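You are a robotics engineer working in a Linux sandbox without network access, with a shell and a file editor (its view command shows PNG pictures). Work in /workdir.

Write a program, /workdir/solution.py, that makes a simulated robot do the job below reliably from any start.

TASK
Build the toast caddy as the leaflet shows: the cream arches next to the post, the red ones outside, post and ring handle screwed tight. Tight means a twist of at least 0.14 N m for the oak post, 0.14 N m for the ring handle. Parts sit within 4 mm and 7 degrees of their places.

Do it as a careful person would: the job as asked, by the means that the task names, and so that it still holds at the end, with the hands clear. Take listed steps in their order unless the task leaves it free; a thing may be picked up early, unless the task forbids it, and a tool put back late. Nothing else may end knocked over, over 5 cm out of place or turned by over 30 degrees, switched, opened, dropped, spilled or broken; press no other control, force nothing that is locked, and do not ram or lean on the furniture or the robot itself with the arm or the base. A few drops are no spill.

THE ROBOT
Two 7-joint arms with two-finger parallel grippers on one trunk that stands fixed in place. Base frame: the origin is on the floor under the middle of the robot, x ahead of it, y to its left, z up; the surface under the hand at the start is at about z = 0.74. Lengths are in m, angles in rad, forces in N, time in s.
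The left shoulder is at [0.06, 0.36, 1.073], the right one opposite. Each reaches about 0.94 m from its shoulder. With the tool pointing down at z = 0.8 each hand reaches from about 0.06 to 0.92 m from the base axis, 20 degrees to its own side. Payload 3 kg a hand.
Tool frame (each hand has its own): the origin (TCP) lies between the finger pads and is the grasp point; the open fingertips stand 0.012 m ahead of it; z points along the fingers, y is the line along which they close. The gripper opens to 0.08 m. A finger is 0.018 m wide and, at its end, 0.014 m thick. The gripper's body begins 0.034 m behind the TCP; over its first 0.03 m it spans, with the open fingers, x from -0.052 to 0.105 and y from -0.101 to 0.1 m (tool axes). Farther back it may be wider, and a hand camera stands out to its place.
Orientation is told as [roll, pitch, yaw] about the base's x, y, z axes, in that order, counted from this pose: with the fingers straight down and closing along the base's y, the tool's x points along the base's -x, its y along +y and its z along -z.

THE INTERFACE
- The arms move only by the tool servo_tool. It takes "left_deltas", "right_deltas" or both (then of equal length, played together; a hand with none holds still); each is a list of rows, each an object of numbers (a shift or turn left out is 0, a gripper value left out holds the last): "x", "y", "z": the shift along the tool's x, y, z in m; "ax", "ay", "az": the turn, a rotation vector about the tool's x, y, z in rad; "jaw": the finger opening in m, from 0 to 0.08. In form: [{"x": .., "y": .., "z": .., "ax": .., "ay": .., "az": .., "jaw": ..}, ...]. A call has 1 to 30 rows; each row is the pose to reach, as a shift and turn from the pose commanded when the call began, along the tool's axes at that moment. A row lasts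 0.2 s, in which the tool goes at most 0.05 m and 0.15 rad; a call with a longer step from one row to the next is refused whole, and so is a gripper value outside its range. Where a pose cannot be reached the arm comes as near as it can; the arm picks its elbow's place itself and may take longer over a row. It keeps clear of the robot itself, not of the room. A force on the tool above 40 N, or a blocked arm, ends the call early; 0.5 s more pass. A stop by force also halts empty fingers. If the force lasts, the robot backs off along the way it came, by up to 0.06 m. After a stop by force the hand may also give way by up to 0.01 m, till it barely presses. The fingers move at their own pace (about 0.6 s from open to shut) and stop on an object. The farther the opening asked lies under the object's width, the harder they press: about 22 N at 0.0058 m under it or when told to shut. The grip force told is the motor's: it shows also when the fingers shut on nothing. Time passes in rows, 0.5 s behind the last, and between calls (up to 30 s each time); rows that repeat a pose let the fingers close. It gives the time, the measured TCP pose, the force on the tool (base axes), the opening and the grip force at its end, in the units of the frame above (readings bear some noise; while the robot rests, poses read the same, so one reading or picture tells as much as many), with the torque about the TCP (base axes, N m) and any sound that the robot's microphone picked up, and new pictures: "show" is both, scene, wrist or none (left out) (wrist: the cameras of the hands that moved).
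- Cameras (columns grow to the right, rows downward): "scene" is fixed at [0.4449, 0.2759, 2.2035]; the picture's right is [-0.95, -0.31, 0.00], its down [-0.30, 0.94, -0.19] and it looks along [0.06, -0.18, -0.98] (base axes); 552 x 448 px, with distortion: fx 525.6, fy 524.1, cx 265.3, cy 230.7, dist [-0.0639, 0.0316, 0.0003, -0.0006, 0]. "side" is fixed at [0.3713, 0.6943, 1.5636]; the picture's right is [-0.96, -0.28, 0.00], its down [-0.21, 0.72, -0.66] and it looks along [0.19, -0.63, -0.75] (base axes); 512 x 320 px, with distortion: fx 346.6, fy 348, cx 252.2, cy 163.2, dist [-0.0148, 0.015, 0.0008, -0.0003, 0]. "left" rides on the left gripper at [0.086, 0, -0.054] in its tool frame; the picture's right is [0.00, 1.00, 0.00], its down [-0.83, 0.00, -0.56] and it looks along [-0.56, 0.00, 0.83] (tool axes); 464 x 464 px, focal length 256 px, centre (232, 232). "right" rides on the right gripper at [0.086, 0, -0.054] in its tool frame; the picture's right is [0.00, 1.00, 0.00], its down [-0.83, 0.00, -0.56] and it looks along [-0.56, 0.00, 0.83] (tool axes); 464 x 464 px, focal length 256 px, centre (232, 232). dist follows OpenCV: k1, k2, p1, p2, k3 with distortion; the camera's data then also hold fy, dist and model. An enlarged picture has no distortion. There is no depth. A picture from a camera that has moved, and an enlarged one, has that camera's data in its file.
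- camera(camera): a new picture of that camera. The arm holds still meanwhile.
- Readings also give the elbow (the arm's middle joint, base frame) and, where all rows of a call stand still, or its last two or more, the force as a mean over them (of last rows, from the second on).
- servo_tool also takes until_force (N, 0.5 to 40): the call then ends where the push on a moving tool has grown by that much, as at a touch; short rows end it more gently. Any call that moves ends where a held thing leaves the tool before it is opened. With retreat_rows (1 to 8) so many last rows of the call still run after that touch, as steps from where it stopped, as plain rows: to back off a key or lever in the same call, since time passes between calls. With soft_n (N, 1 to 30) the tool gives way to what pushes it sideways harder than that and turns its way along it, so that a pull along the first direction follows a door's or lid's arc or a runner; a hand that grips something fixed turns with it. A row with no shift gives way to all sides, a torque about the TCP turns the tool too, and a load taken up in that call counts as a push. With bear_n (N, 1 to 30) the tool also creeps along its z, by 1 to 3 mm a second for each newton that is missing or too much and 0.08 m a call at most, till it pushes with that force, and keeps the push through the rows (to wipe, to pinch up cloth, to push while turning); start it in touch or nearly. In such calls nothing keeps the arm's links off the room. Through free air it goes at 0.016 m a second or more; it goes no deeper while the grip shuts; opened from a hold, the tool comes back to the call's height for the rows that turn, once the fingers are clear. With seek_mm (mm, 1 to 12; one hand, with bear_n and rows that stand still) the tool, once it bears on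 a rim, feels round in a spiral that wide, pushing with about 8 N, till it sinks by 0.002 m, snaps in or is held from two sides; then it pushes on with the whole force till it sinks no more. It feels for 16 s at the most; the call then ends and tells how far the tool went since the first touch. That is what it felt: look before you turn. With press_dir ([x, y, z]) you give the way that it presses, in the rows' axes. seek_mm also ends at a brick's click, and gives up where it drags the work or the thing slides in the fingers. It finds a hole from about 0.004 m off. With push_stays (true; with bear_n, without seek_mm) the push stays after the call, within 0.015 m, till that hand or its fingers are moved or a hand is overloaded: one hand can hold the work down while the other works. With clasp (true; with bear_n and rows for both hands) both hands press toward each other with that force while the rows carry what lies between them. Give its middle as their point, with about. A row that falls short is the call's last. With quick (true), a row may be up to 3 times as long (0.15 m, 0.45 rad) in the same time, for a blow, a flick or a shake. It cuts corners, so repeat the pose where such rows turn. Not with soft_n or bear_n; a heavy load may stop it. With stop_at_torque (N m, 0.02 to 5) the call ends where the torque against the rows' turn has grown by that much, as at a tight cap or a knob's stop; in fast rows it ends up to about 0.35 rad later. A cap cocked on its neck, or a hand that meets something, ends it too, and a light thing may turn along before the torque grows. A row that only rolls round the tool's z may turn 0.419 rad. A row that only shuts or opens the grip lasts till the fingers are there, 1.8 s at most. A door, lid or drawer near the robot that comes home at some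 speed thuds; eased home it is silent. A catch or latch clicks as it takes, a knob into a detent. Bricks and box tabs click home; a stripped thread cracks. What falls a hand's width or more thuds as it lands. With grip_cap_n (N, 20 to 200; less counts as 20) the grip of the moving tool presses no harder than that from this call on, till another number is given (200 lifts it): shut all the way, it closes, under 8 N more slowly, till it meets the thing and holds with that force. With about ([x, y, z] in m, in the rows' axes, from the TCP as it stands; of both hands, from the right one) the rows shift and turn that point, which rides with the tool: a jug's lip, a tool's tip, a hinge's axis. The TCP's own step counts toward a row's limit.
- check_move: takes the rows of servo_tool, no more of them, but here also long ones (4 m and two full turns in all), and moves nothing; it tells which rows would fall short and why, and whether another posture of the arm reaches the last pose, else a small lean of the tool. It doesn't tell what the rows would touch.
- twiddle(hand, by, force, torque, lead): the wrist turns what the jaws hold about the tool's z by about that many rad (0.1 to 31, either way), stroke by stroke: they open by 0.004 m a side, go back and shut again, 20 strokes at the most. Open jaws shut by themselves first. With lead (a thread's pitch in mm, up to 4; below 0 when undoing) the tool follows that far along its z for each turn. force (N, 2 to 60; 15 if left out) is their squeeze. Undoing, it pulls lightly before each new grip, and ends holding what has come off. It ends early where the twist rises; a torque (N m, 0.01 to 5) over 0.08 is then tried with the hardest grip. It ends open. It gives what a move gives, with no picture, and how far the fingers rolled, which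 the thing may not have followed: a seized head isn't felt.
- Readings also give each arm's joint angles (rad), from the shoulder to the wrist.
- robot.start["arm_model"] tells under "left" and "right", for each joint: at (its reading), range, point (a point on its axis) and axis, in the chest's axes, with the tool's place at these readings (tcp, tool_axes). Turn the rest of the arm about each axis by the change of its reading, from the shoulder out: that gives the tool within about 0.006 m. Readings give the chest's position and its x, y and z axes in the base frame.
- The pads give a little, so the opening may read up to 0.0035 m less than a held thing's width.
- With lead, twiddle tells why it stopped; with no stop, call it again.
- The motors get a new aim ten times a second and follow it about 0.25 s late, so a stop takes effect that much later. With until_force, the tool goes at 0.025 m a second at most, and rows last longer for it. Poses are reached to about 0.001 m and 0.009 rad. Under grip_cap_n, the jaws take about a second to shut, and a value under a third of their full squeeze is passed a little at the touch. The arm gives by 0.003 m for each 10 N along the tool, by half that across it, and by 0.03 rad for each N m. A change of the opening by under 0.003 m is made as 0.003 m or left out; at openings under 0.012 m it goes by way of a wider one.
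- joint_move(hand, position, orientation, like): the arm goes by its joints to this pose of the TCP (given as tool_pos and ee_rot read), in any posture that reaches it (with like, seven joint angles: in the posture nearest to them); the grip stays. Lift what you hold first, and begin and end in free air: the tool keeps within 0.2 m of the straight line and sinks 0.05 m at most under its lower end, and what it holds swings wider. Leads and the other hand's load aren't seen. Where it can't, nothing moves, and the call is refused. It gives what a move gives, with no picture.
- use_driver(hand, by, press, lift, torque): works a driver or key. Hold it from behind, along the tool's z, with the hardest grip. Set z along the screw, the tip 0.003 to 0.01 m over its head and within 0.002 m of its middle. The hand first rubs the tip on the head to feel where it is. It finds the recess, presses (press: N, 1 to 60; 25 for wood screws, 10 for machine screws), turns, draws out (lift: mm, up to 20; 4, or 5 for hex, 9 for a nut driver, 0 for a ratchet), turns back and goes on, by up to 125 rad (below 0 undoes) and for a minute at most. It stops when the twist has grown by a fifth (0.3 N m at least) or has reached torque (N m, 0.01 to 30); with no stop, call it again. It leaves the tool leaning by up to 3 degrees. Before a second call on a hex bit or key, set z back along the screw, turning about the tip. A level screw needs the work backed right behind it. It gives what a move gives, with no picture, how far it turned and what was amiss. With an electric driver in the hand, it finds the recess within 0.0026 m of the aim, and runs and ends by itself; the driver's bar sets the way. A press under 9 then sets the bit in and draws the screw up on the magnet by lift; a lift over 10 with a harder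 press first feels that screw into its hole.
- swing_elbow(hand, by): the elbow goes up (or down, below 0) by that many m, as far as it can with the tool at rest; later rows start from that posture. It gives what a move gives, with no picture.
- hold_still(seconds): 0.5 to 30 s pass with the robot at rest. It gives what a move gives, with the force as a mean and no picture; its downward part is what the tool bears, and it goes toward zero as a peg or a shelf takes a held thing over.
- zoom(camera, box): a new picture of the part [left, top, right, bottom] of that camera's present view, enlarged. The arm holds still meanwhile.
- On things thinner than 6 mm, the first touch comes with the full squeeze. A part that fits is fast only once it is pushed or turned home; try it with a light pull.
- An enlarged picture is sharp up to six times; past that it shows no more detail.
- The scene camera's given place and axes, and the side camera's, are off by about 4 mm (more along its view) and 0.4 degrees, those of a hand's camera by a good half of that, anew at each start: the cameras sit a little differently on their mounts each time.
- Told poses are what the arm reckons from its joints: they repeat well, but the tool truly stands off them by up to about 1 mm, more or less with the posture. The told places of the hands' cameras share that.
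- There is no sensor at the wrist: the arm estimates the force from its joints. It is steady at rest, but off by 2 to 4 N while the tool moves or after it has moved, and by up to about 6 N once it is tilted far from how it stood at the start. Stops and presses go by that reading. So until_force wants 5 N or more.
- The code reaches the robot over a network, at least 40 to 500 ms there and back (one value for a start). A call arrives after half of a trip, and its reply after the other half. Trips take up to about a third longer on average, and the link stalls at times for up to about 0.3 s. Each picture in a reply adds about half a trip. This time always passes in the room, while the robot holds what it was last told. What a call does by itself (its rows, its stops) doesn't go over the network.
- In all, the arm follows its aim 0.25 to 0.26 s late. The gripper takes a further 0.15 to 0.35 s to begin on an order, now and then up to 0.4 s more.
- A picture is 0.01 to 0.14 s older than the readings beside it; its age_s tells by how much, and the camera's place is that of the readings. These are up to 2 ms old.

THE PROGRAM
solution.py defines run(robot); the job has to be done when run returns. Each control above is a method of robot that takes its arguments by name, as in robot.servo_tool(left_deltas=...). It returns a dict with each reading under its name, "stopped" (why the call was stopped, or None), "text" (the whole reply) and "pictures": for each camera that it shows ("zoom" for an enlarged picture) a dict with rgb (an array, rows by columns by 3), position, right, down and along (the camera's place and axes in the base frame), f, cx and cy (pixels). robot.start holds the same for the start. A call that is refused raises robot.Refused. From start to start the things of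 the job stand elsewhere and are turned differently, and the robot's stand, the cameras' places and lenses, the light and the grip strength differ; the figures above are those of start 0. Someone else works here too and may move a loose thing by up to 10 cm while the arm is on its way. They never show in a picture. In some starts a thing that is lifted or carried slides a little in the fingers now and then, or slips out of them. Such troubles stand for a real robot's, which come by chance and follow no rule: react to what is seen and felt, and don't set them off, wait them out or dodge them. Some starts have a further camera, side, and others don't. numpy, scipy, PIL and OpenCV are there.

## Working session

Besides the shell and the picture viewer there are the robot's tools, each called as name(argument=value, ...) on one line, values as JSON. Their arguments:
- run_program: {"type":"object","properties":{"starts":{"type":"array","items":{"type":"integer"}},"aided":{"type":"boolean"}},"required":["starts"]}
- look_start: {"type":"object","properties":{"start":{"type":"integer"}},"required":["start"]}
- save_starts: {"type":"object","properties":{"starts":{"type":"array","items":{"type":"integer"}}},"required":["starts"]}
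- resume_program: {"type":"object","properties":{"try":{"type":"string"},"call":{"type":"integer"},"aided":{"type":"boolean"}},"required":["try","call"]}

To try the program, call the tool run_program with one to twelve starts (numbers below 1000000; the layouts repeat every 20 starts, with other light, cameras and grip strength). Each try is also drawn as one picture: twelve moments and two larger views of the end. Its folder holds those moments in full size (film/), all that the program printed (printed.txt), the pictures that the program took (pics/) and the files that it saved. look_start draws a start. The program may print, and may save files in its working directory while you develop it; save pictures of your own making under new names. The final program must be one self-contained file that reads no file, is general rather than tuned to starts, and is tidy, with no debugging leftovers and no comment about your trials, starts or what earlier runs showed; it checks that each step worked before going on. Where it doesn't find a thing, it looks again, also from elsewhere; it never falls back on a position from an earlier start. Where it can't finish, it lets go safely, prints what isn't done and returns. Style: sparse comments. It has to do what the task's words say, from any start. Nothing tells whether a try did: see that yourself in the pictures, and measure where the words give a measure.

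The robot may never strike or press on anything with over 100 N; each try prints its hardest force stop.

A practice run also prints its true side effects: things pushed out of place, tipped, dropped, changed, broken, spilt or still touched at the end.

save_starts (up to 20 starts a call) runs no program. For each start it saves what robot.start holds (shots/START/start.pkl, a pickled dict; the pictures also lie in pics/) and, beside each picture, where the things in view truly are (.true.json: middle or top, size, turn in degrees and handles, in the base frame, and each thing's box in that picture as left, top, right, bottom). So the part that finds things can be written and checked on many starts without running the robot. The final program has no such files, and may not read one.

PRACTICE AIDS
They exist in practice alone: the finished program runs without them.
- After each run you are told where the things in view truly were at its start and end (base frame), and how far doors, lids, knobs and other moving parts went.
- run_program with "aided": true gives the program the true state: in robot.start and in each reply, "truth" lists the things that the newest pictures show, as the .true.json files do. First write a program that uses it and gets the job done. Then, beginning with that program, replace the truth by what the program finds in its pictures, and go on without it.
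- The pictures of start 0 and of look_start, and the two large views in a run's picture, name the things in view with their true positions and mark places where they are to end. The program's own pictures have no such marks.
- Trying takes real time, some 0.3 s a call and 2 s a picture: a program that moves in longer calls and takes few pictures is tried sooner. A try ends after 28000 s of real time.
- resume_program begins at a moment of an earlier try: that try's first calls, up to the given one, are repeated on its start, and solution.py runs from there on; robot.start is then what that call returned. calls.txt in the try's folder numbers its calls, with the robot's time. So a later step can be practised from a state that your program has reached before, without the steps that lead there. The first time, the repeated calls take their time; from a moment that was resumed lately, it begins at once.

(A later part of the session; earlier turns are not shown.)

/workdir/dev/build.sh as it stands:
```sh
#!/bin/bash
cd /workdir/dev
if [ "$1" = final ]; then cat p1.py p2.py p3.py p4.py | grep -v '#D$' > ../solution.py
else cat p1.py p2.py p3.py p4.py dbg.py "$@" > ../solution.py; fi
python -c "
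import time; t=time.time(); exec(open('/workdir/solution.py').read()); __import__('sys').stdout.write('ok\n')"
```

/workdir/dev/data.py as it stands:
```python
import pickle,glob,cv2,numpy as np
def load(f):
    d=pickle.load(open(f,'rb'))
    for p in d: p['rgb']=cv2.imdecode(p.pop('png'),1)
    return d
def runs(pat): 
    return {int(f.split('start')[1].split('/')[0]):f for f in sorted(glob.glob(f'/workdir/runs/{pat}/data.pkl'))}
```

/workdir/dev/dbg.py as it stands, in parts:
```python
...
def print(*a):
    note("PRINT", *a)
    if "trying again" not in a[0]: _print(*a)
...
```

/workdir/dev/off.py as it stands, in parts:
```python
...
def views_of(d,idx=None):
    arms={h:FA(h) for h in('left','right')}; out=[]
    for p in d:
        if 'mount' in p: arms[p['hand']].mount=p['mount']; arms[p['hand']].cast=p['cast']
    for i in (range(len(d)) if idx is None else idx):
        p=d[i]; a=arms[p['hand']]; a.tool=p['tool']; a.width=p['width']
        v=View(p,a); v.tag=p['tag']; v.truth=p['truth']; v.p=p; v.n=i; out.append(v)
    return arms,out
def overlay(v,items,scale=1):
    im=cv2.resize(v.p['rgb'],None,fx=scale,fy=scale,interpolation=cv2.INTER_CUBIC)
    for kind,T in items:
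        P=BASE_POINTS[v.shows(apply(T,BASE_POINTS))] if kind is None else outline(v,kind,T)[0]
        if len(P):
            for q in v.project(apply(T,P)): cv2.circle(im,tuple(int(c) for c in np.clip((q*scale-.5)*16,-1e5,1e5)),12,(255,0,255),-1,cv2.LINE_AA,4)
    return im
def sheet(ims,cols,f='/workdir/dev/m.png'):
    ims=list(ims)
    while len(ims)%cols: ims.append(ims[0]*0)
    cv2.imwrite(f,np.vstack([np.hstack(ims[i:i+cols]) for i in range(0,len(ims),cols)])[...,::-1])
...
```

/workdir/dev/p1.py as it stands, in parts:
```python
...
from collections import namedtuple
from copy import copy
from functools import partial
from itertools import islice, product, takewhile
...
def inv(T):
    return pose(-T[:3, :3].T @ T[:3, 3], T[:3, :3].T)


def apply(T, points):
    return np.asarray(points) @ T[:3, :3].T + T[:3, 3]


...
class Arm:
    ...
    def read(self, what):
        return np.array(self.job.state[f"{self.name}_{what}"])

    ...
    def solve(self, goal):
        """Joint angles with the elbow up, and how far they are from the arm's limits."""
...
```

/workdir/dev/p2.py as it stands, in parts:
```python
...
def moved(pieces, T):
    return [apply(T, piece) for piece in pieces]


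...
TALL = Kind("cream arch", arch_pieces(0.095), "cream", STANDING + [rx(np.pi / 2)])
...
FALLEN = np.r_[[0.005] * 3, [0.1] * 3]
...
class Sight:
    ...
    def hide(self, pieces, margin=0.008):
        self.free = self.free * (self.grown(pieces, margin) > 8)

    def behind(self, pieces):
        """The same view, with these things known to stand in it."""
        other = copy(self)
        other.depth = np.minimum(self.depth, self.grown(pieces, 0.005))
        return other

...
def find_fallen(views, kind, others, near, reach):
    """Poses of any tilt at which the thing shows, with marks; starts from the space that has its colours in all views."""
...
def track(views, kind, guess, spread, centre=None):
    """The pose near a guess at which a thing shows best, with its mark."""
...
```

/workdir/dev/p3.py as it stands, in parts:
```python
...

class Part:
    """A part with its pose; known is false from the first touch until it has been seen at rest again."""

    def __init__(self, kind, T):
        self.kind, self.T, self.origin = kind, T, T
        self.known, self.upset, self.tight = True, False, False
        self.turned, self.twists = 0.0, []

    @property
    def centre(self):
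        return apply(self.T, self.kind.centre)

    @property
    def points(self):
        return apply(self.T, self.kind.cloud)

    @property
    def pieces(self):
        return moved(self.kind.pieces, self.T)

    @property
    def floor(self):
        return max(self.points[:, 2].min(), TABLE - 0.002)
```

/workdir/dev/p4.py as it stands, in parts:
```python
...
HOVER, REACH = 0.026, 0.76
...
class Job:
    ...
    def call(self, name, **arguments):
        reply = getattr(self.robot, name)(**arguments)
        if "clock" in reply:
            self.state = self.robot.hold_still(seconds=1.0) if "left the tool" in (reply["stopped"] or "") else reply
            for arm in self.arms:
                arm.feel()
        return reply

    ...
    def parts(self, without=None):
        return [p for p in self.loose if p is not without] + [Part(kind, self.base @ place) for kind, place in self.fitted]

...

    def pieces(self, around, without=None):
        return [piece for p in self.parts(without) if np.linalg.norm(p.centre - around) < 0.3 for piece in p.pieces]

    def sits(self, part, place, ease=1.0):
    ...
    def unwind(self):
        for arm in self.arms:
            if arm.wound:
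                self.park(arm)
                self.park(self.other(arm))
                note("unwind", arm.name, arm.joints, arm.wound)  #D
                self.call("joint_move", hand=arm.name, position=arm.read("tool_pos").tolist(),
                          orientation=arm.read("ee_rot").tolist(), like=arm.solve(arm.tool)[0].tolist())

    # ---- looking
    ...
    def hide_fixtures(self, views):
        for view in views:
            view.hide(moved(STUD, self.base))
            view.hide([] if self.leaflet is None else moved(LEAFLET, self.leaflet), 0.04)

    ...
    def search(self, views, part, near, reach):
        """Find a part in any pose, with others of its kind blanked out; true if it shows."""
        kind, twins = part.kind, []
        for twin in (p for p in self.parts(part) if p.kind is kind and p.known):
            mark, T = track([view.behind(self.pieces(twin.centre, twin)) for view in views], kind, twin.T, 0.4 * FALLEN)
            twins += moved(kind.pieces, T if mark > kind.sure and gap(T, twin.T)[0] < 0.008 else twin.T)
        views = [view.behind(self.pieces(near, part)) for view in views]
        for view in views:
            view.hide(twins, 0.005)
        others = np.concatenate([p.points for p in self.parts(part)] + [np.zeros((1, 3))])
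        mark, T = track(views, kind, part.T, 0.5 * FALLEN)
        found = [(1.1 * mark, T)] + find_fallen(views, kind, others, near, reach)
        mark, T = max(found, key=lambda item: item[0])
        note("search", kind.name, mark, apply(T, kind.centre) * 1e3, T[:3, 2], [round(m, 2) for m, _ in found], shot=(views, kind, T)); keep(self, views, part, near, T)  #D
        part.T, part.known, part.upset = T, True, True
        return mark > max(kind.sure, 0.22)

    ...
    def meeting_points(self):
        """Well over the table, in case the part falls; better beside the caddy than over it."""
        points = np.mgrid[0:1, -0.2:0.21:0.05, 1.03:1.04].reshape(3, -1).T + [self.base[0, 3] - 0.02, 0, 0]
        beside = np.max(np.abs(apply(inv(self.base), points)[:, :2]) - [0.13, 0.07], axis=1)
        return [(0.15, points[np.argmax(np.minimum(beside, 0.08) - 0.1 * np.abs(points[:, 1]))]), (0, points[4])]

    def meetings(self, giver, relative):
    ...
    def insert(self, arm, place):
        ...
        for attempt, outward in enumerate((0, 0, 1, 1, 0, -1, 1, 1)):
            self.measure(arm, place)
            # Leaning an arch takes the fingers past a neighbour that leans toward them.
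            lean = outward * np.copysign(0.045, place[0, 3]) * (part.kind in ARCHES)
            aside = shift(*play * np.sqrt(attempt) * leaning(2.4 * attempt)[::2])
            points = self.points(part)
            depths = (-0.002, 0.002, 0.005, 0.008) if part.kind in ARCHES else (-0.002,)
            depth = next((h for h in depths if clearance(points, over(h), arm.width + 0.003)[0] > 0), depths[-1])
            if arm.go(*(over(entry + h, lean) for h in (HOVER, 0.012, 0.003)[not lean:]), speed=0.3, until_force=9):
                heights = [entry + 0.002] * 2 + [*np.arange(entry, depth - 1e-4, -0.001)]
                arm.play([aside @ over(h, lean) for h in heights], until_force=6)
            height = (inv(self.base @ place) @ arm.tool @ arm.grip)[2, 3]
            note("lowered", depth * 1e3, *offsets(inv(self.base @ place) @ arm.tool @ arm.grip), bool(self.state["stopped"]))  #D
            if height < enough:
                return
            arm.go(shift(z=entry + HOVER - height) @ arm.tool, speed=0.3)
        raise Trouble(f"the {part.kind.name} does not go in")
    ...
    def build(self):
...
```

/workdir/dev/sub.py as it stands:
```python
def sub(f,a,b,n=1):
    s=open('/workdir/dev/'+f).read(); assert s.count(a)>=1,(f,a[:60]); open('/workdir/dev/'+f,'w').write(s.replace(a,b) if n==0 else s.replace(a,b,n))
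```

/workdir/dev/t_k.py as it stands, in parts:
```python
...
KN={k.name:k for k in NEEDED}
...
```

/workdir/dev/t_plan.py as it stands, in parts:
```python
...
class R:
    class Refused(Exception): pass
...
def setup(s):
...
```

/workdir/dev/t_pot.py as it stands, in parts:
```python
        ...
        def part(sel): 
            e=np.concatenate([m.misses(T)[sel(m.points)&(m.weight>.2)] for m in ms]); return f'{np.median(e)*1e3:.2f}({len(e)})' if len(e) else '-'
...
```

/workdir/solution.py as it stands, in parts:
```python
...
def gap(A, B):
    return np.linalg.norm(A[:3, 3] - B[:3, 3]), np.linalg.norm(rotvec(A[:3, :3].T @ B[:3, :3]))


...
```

```bash
cd /workdir/dev && cat dbg.py dr.py t_k.py t_plan.py t_n2.py t_aa.py t_pd.py lg.sh
```

```text
import pickle, time
np.set_printoptions(suppress=True, linewidth=200, precision=1)
SHOTS, LOG, JOB, KEPT, TRUTH = [], [], [], [], [None]
SKIP = (); TW = []; DROP = {}; MOST = 99
_init = Job.__init__
def _new(self, robot):
    _init(self, robot); JOB.append(self); self.drng = np.random.default_rng(int(abs(robot.start["pictures"]["scene"]["position"][0]) * 1e7) + int(robot.start["pictures"]["scene"]["rgb"].sum())); self.due = None; self.drops = 0; self.dropped = {}
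Job.__init__ = _new
_vinit = View.__init__
def _vnew(self, picture, arm): _vinit(self, picture, arm); self.raw = picture["rgb"]; self.n = len(SHOTS); SHOTS.append(dict({k: v for k, v in picture.items() if k != "rgb"}, png=cv2.imencode(".png", picture["rgb"])[1], hand=arm.name, tool=arm.tool, width=arm.width, mount=arm.mount, cast=arm.cast, tag="", truth=TRUTH[0]))
View.__init__ = _vnew
def fmt(x):
    if isinstance(x, (float, np.floating)): return f"{x:.2g}" if abs(x) < 1 else f"{x:.1f}"
    if isinstance(x, np.ndarray): return "[" + " ".join(f"{v:.2f}" if np.abs(x).max() <= 1 else f"{v:.1f}" if np.abs(x).max() < 20 else f"{v:.0f}" for v in x.ravel()) + "]"
    if isinstance(x, (tuple, list)): return "(" + " ".join(map(fmt, x)) + ")"
    return str(x)[:140]
def offsets(D): return D[:3, 3] * 1e3, rotvec(D[:3, :3]) * 1e3
def note(*a, shot=None):
    tag = ""
    if shot:
        for v in shot[0]:
            im = v.raw.copy(); kind, T = shot[1:]
            P = BASE_POINTS[v.shows(apply(T, BASE_POINTS))] if kind is None else outline(v, kind, T)[0]
            for q in v.project(apply(T, P)) if len(P) else (): cv2.circle(im, tuple(int(c) for c in np.clip((q - .5) * 16, -1e5, 1e5)), 14, (255, 0, 255), -1, cv2.LINE_AA, 4)
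            cv2.imwrite(f"o{len(LOG):03d}_{v.n}.jpg", im[..., ::-1]); tag += f" #{v.n}"
    LOG.append(f"{len(LOG)} t{JOB[0].state['clock']:.0f} " + " ".join(map(fmt, a)) + tag)
    open("log.txt", "w").write("\n".join(LOG) + "\n")
NAMES = {"cream arch": "tall arch", "red arch": "low arch"}
def keep(job, views, part, near, T):
    true = [t for v in views for t in (SHOTS[v.n]["truth"] or []) if t["name"] == NAMES.get(part.kind.name, part.kind.name)]
    others = [(p.kind.name, p.T) for p in job.parts(part)]
    true = [t for t in true if all(np.linalg.norm(np.array(t["centre"]) - p.centre) > 0.009 for p in job.parts(part) if p.kind is part.kind)]
    KEPT.append(dict(views=[v.n for v in views], kind=part.kind.name, guess=part.T, near=near, T=T, base=job.base, leaflet=job.leaflet, others=others, racks=job.racks, true=true[:1], line=len(LOG) - 1))
    if true: note("  true", np.array(true[0]["centre"]) * 1e3, "err", round(np.linalg.norm(np.array(true[0]["centre"]) - apply(T, part.kind.centre)) * 1e3), "tilt", true[0]["tilt"], round(np.degrees(np.arccos(np.clip(T[2, 2], -1, 1)))))
    pickle.dump(KEPT, open("kept.pkl", "wb"))
_print = print
def print(*a):
    note("PRINT", *a)
    if "trying again" not in a[0]: _print(*a)
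def dump(): pickle.dump(SHOTS, open("data.pkl", "wb"))
def skip(job, kind): return kind.name in SKIP
_call = Job.call
def _c(self, name, **k):
    held = [a for a in self.arms if a.load and a.name + "_deltas" in k]
    if name == "servo_tool" and held and self.due is not None and "until_force" not in k:
        key = held[0].name + "_deltas"; rows = k[key]
        if self.due < len(rows):
            rows = [dict(r) for r in (rows + rows[-1:] * 3)[:min(self.due + 3, 30)]]
            for r in rows[min(self.due, 27):]: r["jaw"] = min(held[0].width + 0.014, 0.08)
            self.state = self.robot.servo_tool(**{key: rows}); self.due = None; self.drops += 1
            note("DROP", held[0].load.kind.name, held[0].tool[:3, 3] * 1e3)
            self.robot.servo_tool(**{key: [dict(z=0)] * 3})
            k = {key: [dict(jaw=0.0)]}
        else: self.due -= len(rows)
    robot = self.robot
    class Spy:
        def __getattr__(_, n):
            def f(**kk):
                r = getattr(robot, n)(**kk); TRUTH[0] = r.get("truth")
                odd = [l for l in r["text"].split("\n") if not l.startswith(("left_", "right_", "chest", "clock", "truth", "left joints", "right joints")) and "as much as was asked" not in l and not l.startswith("stops so far")]
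                if odd and n not in ("zoom", "camera", "check_move"): note("REPLY", n, *odd)
                return r
            return f
    self.robot = Spy()
    try: return _call(self, name, **k)
    finally: self.robot = robot
Job.call = _c
_pick = Job.pick
def _p(self, kind, place):
    self.due = None
    arm = _pick(self, kind, place)
    if self.drops < MOST and not arm.load.upset and self.drng.random() < DROP.get(kind.name, 0):
        goal = raised(self.base @ place @ inv(arm.grip), 0.9)
        self.due = int(self.drng.integers(0, 0.85 * len(arm.path(self.route(arm, goal))) + 1))
    return arm
Job.pick = _p
_insert = Job.measure
def _i(self, *a): self.due = None; return _insert(self, *a)
Job.measure = _i
DROP = {"oak post": 0.5, "crumb tray": 0.4, "cream arch": 0.3, "red arch": 0.3, "butter pot": 0.5, "jam pot": 0.5, "ring handle": 0.5}
MOST = 6
from t_bad import *
KN={k.name:k for k in NEEDED}
def kstate(run,start,idx=-1):
    k=pickle.load(open(f'/workdir/runs/{run}_start{start}/kept.pkl','rb'))[idx]
    j=setup(start%20); j.base,j.leaflet,j.racks=k['base'],k['leaflet'],k['racks']
    part=Part(KN[k['kind']],k['T']); part.upset=True
    j.loose=[Part(KN[n],T) for n,T in k['others']]+[part]
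    place=next(p for kind,p in j.steps() if kind is part.kind and not any(q.kind is kind and q is not part and j.sits(q,p,2) for q in j.loose))
    return j,part,place
def hand(T,w): return apply(T,cloud(hand_pieces(w)[:9],.008,200))
if __name__=='__main__':
    ims=[]
    for run,s,i in (('018',27,-1),('019',52,0),('018',34,-1),('018',28,-1)):
        j,part,place=kstate(run,s,i); t0=time.time()
        P=best_first(p for a in j.arms for p in j.plans(a,part,place,True))
        print(s,len(P),[(round(p.score,1),p.grasp.width,np.round(clearance(j.points(),part.T@p.pick,p.grasp.opening),4)) for p in P[:4]],round(time.time()-t0))
        ims.append(top(j,part,[hand(part.T@p.pick,p.grasp.opening) for p in P[:1]]))
        t0=time.time(); n=j.nudges(part,place); print('  nudges',len(n),[round(x[0],2) for x in n[:4]],round(time.time()-t0))
        for x in (n[:2]+[None]*2)[:2]: ims.append(top(j,part,[apply(x[1],cloud([SHUT],.004,200)),np.linspace(x[1][:3,3],x[2][:3,3],30)] if x else []))
    sheet(ims,3)
from off import *
from truth import truth
import pickle
class R:
    class Refused(Exception): pass
K={'tall arch':TALL,'low arch':LOW,'jam pot':JAM,'butter pot':BUTTER,'crumb tray':TRAY,'ring handle':RING,'oak post':POST}
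def setup(s):
    r=R(); r.start=pickle.load(open(f'/workdir/shots/{s}/start.pkl','rb')); j=Job(r)
    for t in truth(s):
        c=np.array(t['centre']); Y=rz(np.radians(t['yaw']))
        if 'base' in t['name']: j.base=pose(c-[0,0,.015])@Y
        elif 'leaflet' in t['name']: j.leaflet=pose([*c[:2],TABLE])@Y@rz(np.pi/2)@shift(-.0965)
        elif 'board' in t['name']:
            sx,sy=t['size'][:2]; g=np.mgrid[-sx/2:sx/2:.006,-sy/2:sy/2:.006,0:1].reshape(3,-1).T; j.boards=np.r_[j.boards,apply(pose([*c[:2],.746])@Y,g)]
        elif t['name'] in K:
            k=K[t['name']]
            if k in (TALL,LOW): Y=Y@rz(np.pi/2)
            if k is RING: Y=Y@rx(np.radians(t['tilt']))
            j.loose.append(Part(k,pose(c)@Y@pose(-k.centre)))
    j.racks=[p.T for p in j.loose if p.kind in(TALL,LOW)]
    for a in j.arms: a.reaches=lambda *g:True
    j.park=lambda a:None
    return j
if __name__=='__main__':
  for s in (map(int,sys.argv[1:]) if sys.argv[1:] else range(20)):
    j=setup(s); t0=time.time(); e,r=j.far_end(); out=[f'{r:.3f}']
    if r>REACH+.005: j.base=j.base@shift(-e*min((r-REACH)/.85,.09))
    for kind,place in j.steps():
        plan=next(j.options([p for p in j.loose if p.kind is kind],place),None)
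        if not plan: out.append(kind.name[:4]+' NONE'); part=next(p for p in j.loose if p.kind is kind)
        else:
            arm,part=plan.arm,plan.part
            ex='' if plan.fits else f'x{len(j.exchanges(arm,part,inv(plan.pick),plan.grasp.width,place))} w{plan.grasp.width*1e3:.0f} z{(part.T@plan.pick)[2,2]:.2f}'
            if ex or plan.score<2.4: out.append(f'{kind.name[:2]}{arm.name[0].upper()}:{plan.score:.1f}{ex}')
        j.loose.remove(part); j.fitted.append((kind,place))
    print(s,' '.join(out),f'{time.time()-t0:.0f}s',flush=True)
from t_k import *
import off
K_=pickle.load(open('/workdir/runs/022_start58/kept.pkl','rb')); d=load('/workdir/runs/022_start58/data.pkl')
ims=[]
for i,k in enumerate(K_[2:12]):
    j=setup(18); j.base=k['base']; j.leaflet=k['leaflet']; part=Part(KN[k['kind']],k['guess'])
    j.loose=[Part(KN[n],T) for n,T in k['others']]+[part]
    vs=views_of(d,k['views'])[1]; j.hide_fixtures(vs)
    off.keep=lambda *a:None; off.note=lambda *a,**kw: print(' ',k['near'],a[2:5]) if a[0]=='search' else None
    if j.search(vs,part,k['near'],0.22) and len(ims)<8:
        for v in vs: ims.append(overlay(v.behind(j.pieces(k['near'],part)),[(part.kind,part.T)])[::1,::1])
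sheet([cv2.resize(i,(360,360)) for i in ims],4)
from t_plan import *
from scipy.spatial.transform import Rotation
def put(j,arm,T):
    j.state=dict(j.state); n=arm.name
    j.state[n+'_tool_pos']=T[:3,3]; j.state[n+'_ee_rot']=Rotation.from_matrix((T@inv(DOWN))[:3,:3]).as_euler('xyz'); j.state[n+'_joint angles']=arm.solve(T)[0]
if __name__=='__main__':
    d=pickle.load(open('/workdir/runs/023_start48/data.pkl','rb')); j=setup(8); L,R_=j.arms
    put(j,L,d[68]['tool']); put(j,R_,d[69]['tool'])
    for a in j.arms:
        o=j.other(a); th=o.spheres(o.tool,o.joints); t0=time.time()
        print(a.name,[round(1e3*apart(a.spheres(T,a.solve(T)[0]),th)) for T in [a.tool]+a.path(j.route(a,a.home))],time.time()-t0)
    seen={}
    for p in ('023*','022*','019*'):
        for s,f in runs(p).items(): seen.setdefault(s%20,f)
    for s,f in sorted(seen.items()):
        vs=views_of(load(f),range(6))[1]; j=setup(s)
        g=np.mgrid[.1:1.2:.01,-.12:.13:.04,TABLE:TABLE+1].transpose(1,2,3,0)[:,:,0]
        w=sum((sample(v.mask('wood'),v.project(g))>.5)*v.shows(g) for v in vs)>0
        xs=g[:,0,0][w.mean(1)>.7]; print(s,'edge',round(xs.min(),2),'base',j.base[:2,3],'boards',round(j.boards[1:,0].min(),2),round(j.boards[1:,0].max(),2),'leaflet',None if j.leaflet is None else round(j.leaflet[0,3],2))
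from t_k import *
def views(run,s,j):
    d=load(f'/workdir/runs/{run}_start{s}/data.pkl'); j.views=views_of(d,range(6))[1]
j,part,place=kstate('022',44,-1); views('022',44,j)
arm=j.arms[1]
p=best_first(p for p in j.plans(arm,part,place,True) if p.grasp.width==0.074)[0]
def hold(j,p):
    a=p.arm; a.load,a.grasp,a.grip=p.part,p.grasp,inv(p.pick); p.part.origin=p.part.T; j.state=dict(j.state); j.state[a.name+'_gripper_width']=p.grasp.width
hold(j,p); t0=time.time()
g=next(j.landings(arm,place)); print(g[:3,3],g[:3,2],part.centre,time.time()-t0)
K_=pickle.load(open('/workdir/runs/022_start57/kept.pkl','rb')); i=next(i for i,k in enumerate(K_) if k['kind']=='butter pot')
j,part,place=kstate('022',57,i); views('022',57,j)
for n in range(3):
    t0=time.time(); p=next(j.options([part],place)); ex=j.exchanges(p.arm,part,inv(p.pick),p.grasp.width,place)
    print(p.arm.name,round(p.score,2),len(p.fits),len(ex),(part.T@p.pick)[:3,2],round(time.time()-t0))
    if p.fits or ex: break
    hold(j,p); t0=time.time(); g=next(j.landings(p.arm,place)); print('  down',g[:3,3],g[:3,2],part.centre,part.T[2,2],round(time.time()-t0)); p.arm.load=None
#!/bin/bash
# lg.sh run start [pattern] : condensed log
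grep -E "${3:-DROP|PRINT|search|true|put down|hand over|REPLY|FITTED}" /workdir/runs/$1_start$2/log.txt | sed -E 's/; trying again//; s/; the commanded pose is now the measured one//; s/\((-?[0-9.e-]+ ){5,}[0-9.e-]+\)//; s/ #[0-9]+ #[0-9]+ #[0-9]+ #([0-9]+)/ ..#\1/; s/servo_tool //' | awk '/FITTED/ {printf "[%s ok] ", $4; next} /slipped out/ {next} {print}' | cut -c1-${W:-170}
```

```bash
cd /workdir/dev && python - <<'E'
from sub import sub
sub('p4.py','''    def pieces(self, around, without=None):
        return [piece for p in self.parts(without) if np.linalg.norm(p.centre - around) < 0.3 for piece in p.pieces]
''','''    def pieces(self, around, without=None):
        return pieces_near(self.parts(without), around)
''')
sub('p3.py','''class Part:
''','''def pieces_near(parts, around):
    return [piece for part in parts if np.linalg.norm(part.centre - around) < 0.3 for piece in part.pieces]


class Part:
''')
sub('p4.py','''        kind, twins = part.kind, []
        for twin in (p for p in self.parts(part) if p.kind is kind and p.known):
            mark, T = track([view.behind(self.pieces(twin.centre, twin)) for view in views], kind, twin.T, 0.4 * FALLEN)
            twins += moved(kind.pieces, T if mark > kind.sure and gap(T, twin.T)[0] < 0.008 else twin.T)
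        views = [view.behind(self.pieces(near, part)) for view in views]
        for view in views:
            view.hide(twins, 0.005)
        others = np.concatenate([p.points for p in self.parts(part)] + [np.zeros((1, 3))])
        mark, T = track(views, kind, part.T, 0.5 * FALLEN)
        found = [(1.1 * mark, T)] + find_fallen(views, kind, others, near, reach)
''','''        kind, others, twins = part.kind, self.parts(part), []
        for twin in (p for p in others if p.kind is kind and p.known):
            blocking = pieces_near([p for p in others if p is not twin], twin.centre)
            mark, T = track([view.behind(blocking) for view in views], kind, twin.T, 0.4 * FALLEN)
            twins += moved(kind.pieces, T if mark > kind.sure and gap(T, twin.T)[0] < 0.008 else twin.T)
        views = [view.behind(pieces_near(others, near)) for view in views]
        for view in views:
            view.hide(twins, 0.005)
        taken = np.concatenate([p.points for p in others] + [np.zeros((1, 3))])
        mark, T = track(views, kind, part.T, 0.5 * FALLEN)
        found = [(1.1 * mark, T)] + find_fallen(views, kind, taken, near, reach)
''')
E
cat off.py t_bad.py | head -80; ./lg.sh 023 57 | head -60
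```

```text
import sys,time,os,re,glob; sys.path.insert(0,'/workdir/dev')
for f in ('p1','p2','p3','p4'): exec(compile(open(f'/workdir/dev/{f}.py').read(),f,'exec'))
from data import load,runs
np.set_printoptions(suppress=True,linewidth=170,precision=2)
def note(*a,**k): pass
class FA:
    def __init__(s,name): s.name=name; s.mount=np.zeros(6); s.cast=np.zeros(2)
def views_of(d,idx=None):
    arms={h:FA(h) for h in('left','right')}; out=[]
    for p in d:
        if 'mount' in p: arms[p['hand']].mount=p['mount']; arms[p['hand']].cast=p['cast']
    for i in (range(len(d)) if idx is None else idx):
        p=d[i]; a=arms[p['hand']]; a.tool=p['tool']; a.width=p['width']
        v=View(p,a); v.tag=p['tag']; v.truth=p['truth']; v.p=p; v.n=i; out.append(v)
    return arms,out
def overlay(v,items,scale=1):
    im=cv2.resize(v.p['rgb'],None,fx=scale,fy=scale,interpolation=cv2.INTER_CUBIC)
    for kind,T in items:
        P=BASE_POINTS[v.shows(apply(T,BASE_POINTS))] if kind is None else outline(v,kind,T)[0]
        if len(P):
            for q in v.project(apply(T,P)): cv2.circle(im,tuple(int(c) for c in np.clip((q*scale-.5)*16,-1e5,1e5)),12,(255,0,255),-1,cv2.LINE_AA,4)
    return im
def sheet(ims,cols,f='/workdir/dev/m.png'):
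    ims=list(ims)
    while len(ims)%cols: ims.append(ims[0]*0)
    cv2.imwrite(f,np.vstack([np.hstack(ims[i:i+cols]) for i in range(0,len(ims),cols)])[...,::-1])
def flat(v,T,z,x0,x1,y0,y1,res=0.0002):
    g=np.stack(np.meshgrid(np.arange(x0,x1,res)+res/2,np.arange(y1,y0,-res)-res/2),-1)
    return np.clip(sample(v.p['rgb'].astype(np.float32),v.project(apply(T,np.dstack([g,np.full(g.shape[:2],z)])))),0,255)
from t_plan import *
def state(s,name,T,fitted):
    j=setup(s)
    for n,(kind,place) in enumerate(j.steps()):
        part=min((p for p in j.loose if p.kind is kind),key=lambda p:np.linalg.norm(p.centre-(j.base@place)[:3,3]))
        if n==len(fitted): part.T=T; return j,part,place
        j.loose.remove(part); j.fitted.append((kind,place))
def top(j,part,extra=(),R=.16,N=300):
    im=np.full((N,N,3),255,np.uint8); c=part.centre; P=j.points(part); P=P[np.argsort(P[:,2])]
    def px(p): return (int(N/2-(p[1]-c[1])/R*N/2),int(N/2-(p[0]-c[0])/R*N/2))
    for p in P:
        h=np.clip((p[2]-.74)/.1,0,1)**.5; cv2.circle(im,px(p),2,(int(230-230*h),int(230-200*h),int(230-100*h)),-1)
    for p in part.points: cv2.circle(im,px(p),1,(220,0,0),-1)
    for Q in extra:
        for p in Q: cv2.circle(im,px(p),1,(0,160,0),-1)
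    cv2.rectangle(im,(0,0),(N-1,N-1),(0,0,0)); return im
if __name__=='__main__':
    bad=pickle.load(open('bad0.pkl','rb'))+pickle.load(open('bad1.pkl','rb')); ims=[]
    for b in bad:
        j,part,place=state(*b); ims.append(top(j,part)); cv2.putText(ims[-1],f'{b[0]} {part.centre[0]:.2f} {part.centre[1]:.2f}',(3,14),0,.5,(0,0,0))
    sheet(ims,5)
13 t82 DROP oak post [655 118 958]
17 t106 search oak post 0.12 [656 117 810] [-0.02 0.04 1.00]  ..#20
18 t106   true [838 -103 752] err 292 tilt 90 2
21 t127 search oak post 0.16 [654 119 807] [-0.04 -0.01 1.00]  ..#24 #25 #26
22 t127   true [838 -103 752] err 294 tilt 90 3
24 t158 search oak post 0.12 [653 117 808] [0.01 0.01 1.00]  ..#30
25 t158   true [838 -103 752] err 293 tilt 90 1
26 t158 PRINT no oak post in sight that can be picked up
31 t203 search oak post 0.061 [674 -575 759] [0.04 -0.99 0.14]  ..#41
32 t203   true [838 -103 752] err 500 tilt 90 82
33 t203 PRINT no oak post in sight that can be picked up
38 t259 search oak post 0.68 [840 -103 757] [-0.49 -0.87 -0.08]  ..#52
39 t259   true [838 -103 752] err 5 tilt 90 95
44 t301 hand over 0
[oak ok] [crumb ok] [crumb ok] 106 t590 DROP cream arch [667 150 1020]
110 t617 search cream arch 0.49 [719 -97 746] [0.45 0.89 0.03]  ..#91
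111 t617   true [719 -97 742] err 4 tilt 90 88
113 t647 search cream arch 0.77 [720 -98 744] [0.46 0.89 0.00]  ..#95
114 t647   true [719 -97 742] err 2 tilt 90 90
119 t675 hand over 4
[cream ok] 137 t748 DROP cream arch [680 170 999]
141 t778 search cream arch 0.32 [670 132 801] [0.06 -0.01 1.00]  ..#111
142 t778   true [650 562 788] err 430 tilt 0 3
[cream ok] [cream ok] 174 t890 DROP cream arch [568 74 958]
178 t918 search cream arch 0.67 [564 114 801] [-0.07 -0.01 1.00]  ..#132
179 t918   true [650 562 788] err 457 tilt 0 4
[cream ok] 185 t940 DROP red arch [647 262 980]
189 t966 search red arch 0.73 [489 188 754] [-0.81 0.56 -0.17]  ..#139
190 t966   true [489 188 753] err 1 tilt 98 100
192 t986 search red arch 1.0 [490 188 754] [-0.81 0.56 -0.16]  ..#143
193 t986   true [489 188 753] err 1 tilt 98 99
198 t1002 PRINT the fingers met something on the way to the red arch
201 t1024 search red arch 0.98 [490 188 754] [-0.81 0.56 -0.16]  ..#150
202 t1024   true [489 188 753] err 1 tilt 98 99
207 t1048 hand over 4
[red ok] [red ok] [red ok] 254 t1213 DROP red arch [540 25 921]
258 t1245 search red arch 0.87 [504 20 751] [-0.85 -0.52 -0.04]  ..#182
259 t1245   true [504 20 750] err 2 tilt 91 93
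264 t1274 hand over 4
268 t1305 REPLY right hand out of reach, approached as far as the arm can: row 3 (row 3: joint 1, 7 at its end (1 is at the shoulder); short by 0.005 m and 
270 t1306 REPLY right hand out of reach, approached as far as the arm can: row 1 (row 1: joint 1, 7 at its end (1 is at the shoulder); short by 0.004 m and 
274 t1313 REPLY right hand out of reach, approached as far as the arm can: row 1 (row 1: joint 1, 7 at its end (1 is at the shoulder); short by 0.01 m and 0
275 t1315 PRINT row 1 steps farther than a row can; nothing moved
[red ok] [butter ok] [jam ok] 317 t1466 PRINT the fingers met something on the way to the ring handle
320 t1492 search ring handle 0.6 [655 -356 758] [-0.70 0.68 -0.24]  ..#215
321 t1492   true [655 -356 757] err 1 tilt 101 104
326 t1520 hand over 0
[ring ok] 366 t1717 search cream arch 1.0 [693 115 801] [0.01 -0.00 1.00]  ..#237
367 t1717   true [650 562 788] err 449 tilt 0 0
370 t1729 PRINT the cream arch is not where it was
373 t1755 search cream arch 0.86 [693 115 800] [-0.00 -0.01 1.00]  ..#243
374 t1755   true [650 562 788] err 449 tilt 0 0
377 t1762 PRINT the cream arch is not where it was
380 t1785 search cream arch 0.79 [693 116 801] [-0.01 0.03 1.00]  ..#249
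381 t1785   true [650 562 788] err 448 tilt 0 1
385 t1798 PRINT the cream arch is not where it was
388 t1821 search cream arch 0.63 [693 115 801] [-0.01 -0.02 1.00]  ..#256
389 t1821   true [650 562 788] err 449 tilt 0 1
392 t1827 PRINT the cream arch is not where it was
395 t1854 search cream arch 0.7 [693 116 800] [0.00 0.01 1.00]  ..#262
```

```bash
cd /workdir/dev && cat > t_n3.py <<'E'
from t_k import *
import off
for run,s in [(sys.argv[1],int(x)) for x in sys.argv[2:]]:
    K_=pickle.load(open(f'/workdir/runs/{run}_start{s}/kept.pkl','rb')); d=load(f'/workdir/runs/{run}_start{s}/data.pkl')
    for i,k in enumerate(K_[:14]):
        if 'arch' not in k['kind'] or len(k['views'])>4: continue
        j=setup(s%20); j.base=k['base']; j.leaflet=k['leaflet']; part=Part(KN[k['kind']],k['guess'])
        j.loose=[Part(KN[n],T) for n,T in k['others']]+[part]
        vs=views_of(d,k['views'])[1]; j.hide_fixtures(vs)
        off.keep=lambda *a:None; out=[]; off.note=lambda *a,**kw: out.append(a[2:4]) if a[0]=='search' else None
        t0=time.time(); ok=j.search(vs,part,k['near'],0.22)
        print(s,k['line'],k['kind'],'was',np.round(apply(k['T'],part.kind.centre)*1e3),'now',ok,round(out[0][0],2),np.round(out[0][1]),'true',np.round(np.array(k['true'][0]['centre'])*1e3) if k['true'] else None,f'{time.time()-t0:.0f}s',flush=True)
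E
python t_n3.py 023 57 > a.txt 2>&1 & python t_n3.py 023 48 53 58 > b.txt 2>&1; wait; cat a.txt b.txt
```

```text
57 110 cream arch was [719. -97. 746.] now True 0.47 [719. -97. 746.] true [719. -97. 742.] 2s
57 113 cream arch was [720. -98. 744.] now True 0.77 [720. -98. 744.] true [719. -97. 742.] 2s
57 141 cream arch was [670. 132. 801.] now False 0.08 [535.  16. 807.] true [650. 562. 788.] 2s
57 178 cream arch was [564. 114. 801.] now True 0.67 [564. 114. 801.] true [650. 562. 788.] 2s
57 189 red arch was [489. 188. 754.] now True 0.7 [489. 188. 754.] true [489. 188. 753.] 2s
57 192 red arch was [490. 188. 754.] now True 1.0 [490. 188. 754.] true [489. 188. 753.] 2s
57 201 red arch was [490. 188. 754.] now True 0.98 [490. 188. 754.] true [489. 188. 753.] 2s
57 258 red arch was [504.  20. 751.] now True 0.87 [504.  20. 751.] true [504.  20. 750.] 2s
48 66 cream arch was [495.  -9. 775.] now True 0.78 [495.  -9. 775.] true [494.  -8. 772.] 2s
48 141 cream arch was [ 481. -141.  801.] now True 0.62 [ 400. -116.  763.] true [ 400. -115.  761.] 2s
48 177 red arch was [543. -68. 901.] now False 0.01 [461. -15. 779.] true [ 384. -126.    2.] 2s
48 184 red arch was [ 594. -610.  758.] now False 0.09 [ 594. -610.  758.] true [ 384. -126.    2.] 2s
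48 220 red arch was [ 566. -618.  758.] now False 0.1 [ 566. -618.  758.] true [ 384. -126.    2.] 2s
48 230 red arch was [ 616. -661.  788.] now False 0.09 [ 616. -661.  788.] true [ 384. -126.    2.] 2s
48 239 red arch was [ 570. -619.  761.] now False 0.1 [ 570. -619.  761.] true [ 384. -126.    2.] 2s
48 248 red arch was [ 590. -639.  750.] now False 0.09 [ 590. -639.  750.] true [ 384. -126.    2.] 2s
53 79 cream arch was [ 473. -307.  763.] now True 0.73 [ 473. -307.  763.] true [ 473. -308.  761.] 2s
53 122 cream arch was [ 359. -269.  788.] now False 0.06 [ 359. -308.  773.] true [450.  91. 760.] 2s
53 127 cream arch was [450.  92. 762.] now True 0.97 [450.  92. 762.] true [450.  91. 760.] 2s
53 297 cream arch was [386. 157. 746.] now True 0.76 [386. 157. 746.] true [387. 155. 742.] 2s
53 620 cream arch was [411. 103. 745.] now True 0.85 [411. 103. 745.] true [412. 101. 742.] 2s
53 649 cream arch was [411. 103. 745.] now True 0.78 [411. 103. 745.] true [411. 102. 742.] 2s
58 148 red arch was [ 524. -206.  749.] now True 0.77 [ 524. -206.  749.] true [ 523. -206.  748.] 2s
```

```bash
cd /workdir/dev && python - <<'E'
from t_k import *
K_=pickle.load(open('/workdir/runs/023_start57/kept.pkl','rb')); d=load('/workdir/runs/023_start57/data.pkl')
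k=next(k for k in K_ if k['line']==178)
print([(n,np.round(apply(T,KN[n].centre)*1e3)) for n,T in k['others'] if 'cream' in n])
print([(t['name'],np.round(np.array(t['centre'])*1e3),t['tilt']) for t in d[k['views'][0]]['truth'] if 'tall' in t['name']])
print([(t['name'],np.round(np.array(t['centre'])*1e3),t['tilt']) for t in d[k['views'][-1]]['truth'] if 'tall' in t['name']])
vs=views_of(d,k['views'])[1]
sheet([cv2.resize(overlay(v,[(TALL,k['T'])]),(400,400)) for v in vs],4)
E
```

```text
[('cream arch', array([668., 118., 800.])), ('cream arch', array([690., 120., 800.])), ('cream arch', array([588., 114., 800.]))]
[('tall arch', array([650., 562., 788.]), 0), ('tall arch', array([690., 120., 800.]), 0), ('tall arch', array([588., 115., 800.]), 0), ('tall arch', array([563., 114., 800.]), 4)]
[('tall arch', array([650., 562., 788.]), 0), ('tall arch', array([690., 120., 800.]), 0), ('tall arch', array([588., 115., 800.]), 0), ('tall arch', array([563., 114., 800.]), 4)]
```

View /workdir/dev/m.png

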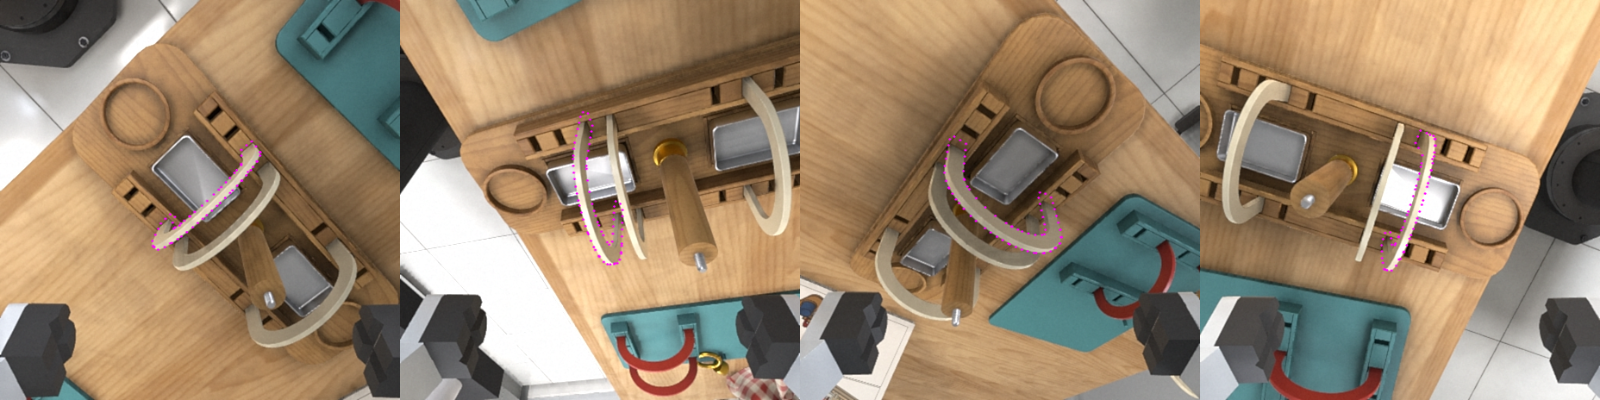

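```bash
cd /workdir/dev && python - <<'E'
from sub import sub
sub('p4.py','(HOVER, 0.012, 0.003)[not lean:])','(HOVER, 0.012, 0.003))')
sub('p4.py','''                self.call("joint_move", hand=arm.name, position=arm.read("tool_pos").tolist(),
                          orientation=arm.read("ee_rot").tolist(), like=arm.solve(arm.tool)[0].tolist())
''','''                with suppress(self.robot.Refused):
                    self.call("joint_move", hand=arm.name, position=arm.read("tool_pos").tolist(),
                              orientation=arm.read("ee_rot").tolist(), like=arm.solve(arm.tool)[0].tolist())
''')
sub('p1.py','from copy import copy\n','from contextlib import suppress\nfrom copy import copy\n')
sub('p4.py','''        points = np.mgrid[0:1, -0.2:0.21:0.05, 1.03:1.04].reshape(3, -1).T + [self.base[0, 3] - 0.02, 0, 0]
        beside = np.max(np.abs(apply(inv(self.base), points)[:, :2]) - [0.13, 0.07], axis=1)
        return [(0.15, points[np.argmax(np.minimum(beside, 0.08) - 0.1 * np.abs(points[:, 1]))]), (0, points[4])]
''','''        middle = np.array([self.base[0, 3] - 0.02, 0, 1.03])
        points = middle + np.outer(np.linspace(-0.2, 0.2, 9), Y)
        beside = np.max(np.abs(apply(inv(self.base), points)[:, :2]) - [0.13, 0.07], axis=1)
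        return [(0.15, points[np.argmax(np.minimum(beside, 0.08) - 0.1 * np.abs(points[:, 1]))]), (0, middle)]
''')
E
grep -n "def setup" -A3 t_plan.py | head; (timeout 560 python t_plan.py 0 1 2 3 4 5 6 7 8 9 > a.txt 2>&1 &  timeout 560 python t_plan.py 10 11 12 13 14 15 16 17 18 19 > b.txt 2>&1; wait); cat a.txt b.txt
```

```text
7:def setup(s):
8-    r=R(); r.start=pickle.load(open(f'/workdir/shots/{s}/start.pkl','rb')); j=Job(r)
9-    for t in truth(s):
10-        c=np.array(t['centre']); Y=rz(np.radians(t['yaw']))
0 0.779 crR:1.5x0 w74 z-1.00 riR:2.3x63 w25 z-1.00 11s
1 0.567 riR:2.2x17 w25 z-1.00 8s
2 0.637 crR:1.3 crL:1.6x0 w74 z-0.97 riR:2.3x67 w25 z-1.00 12s
3 0.539 crL:0.9x0 w74 z-0.88 riR:1.5x50 w25 z-0.97 10s
4 0.718 riR:2.1x66 w25 z-1.00 7s
5 0.625 riR:1.1x67 w25 z-1.00 8s
6 0.721 crR:2.0x0 w74 z-1.00 riR:2.1x18 w25 z-0.97 11s
7 0.594 crL:1.7 crR:1.1x0 w74 z-0.97 riR:2.0x18 w25 z-1.00 11s
8 0.520 riR:1.3x16 w25 z-0.97 8s
9 0.660 riR:2.2x64 w25 z-1.00 9s
10 0.797 riR:1.6x67 w25 z-1.00 10s
11 0.810 crR:2.3 riR:2.3x18 w25 z-1.00 8s
12 0.745 riR:2.3x18 w25 z-1.00 8s
13 0.581 crL:1.7x0 w74 z-1.00 riR:0.9x26 w52 z-1.00 11s
14 0.601 riR:2.0x63 w25 z-1.00 8s
15 0.590 riR:2.0x66 w25 z-1.00 8s
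16 0.635 crR:1.9x0 w74 z-1.00 crL:1.4x0 w74 z-1.00 riR:2.0x39 w25 z-0.97 18s
17 0.782 crL:1.2 riR:2.3x65 w25 z-1.00 9s
18 0.752 crR:0.7x0 w74 z-0.88 riR:2.1x50 w25 z-0.97 10s
19 0.653 crR:1.8 crL:1.4x0 w74 z-1.00 riR:2.0x17 w25 z-1.00 11s
```

```bash
cd /workdir/dev
mkdir -p bak24 && cp p?.py bak24/ && ./build.sh dr.py && awk 'length>125 && !/#D$/' p?.py
```

```text
ok
```

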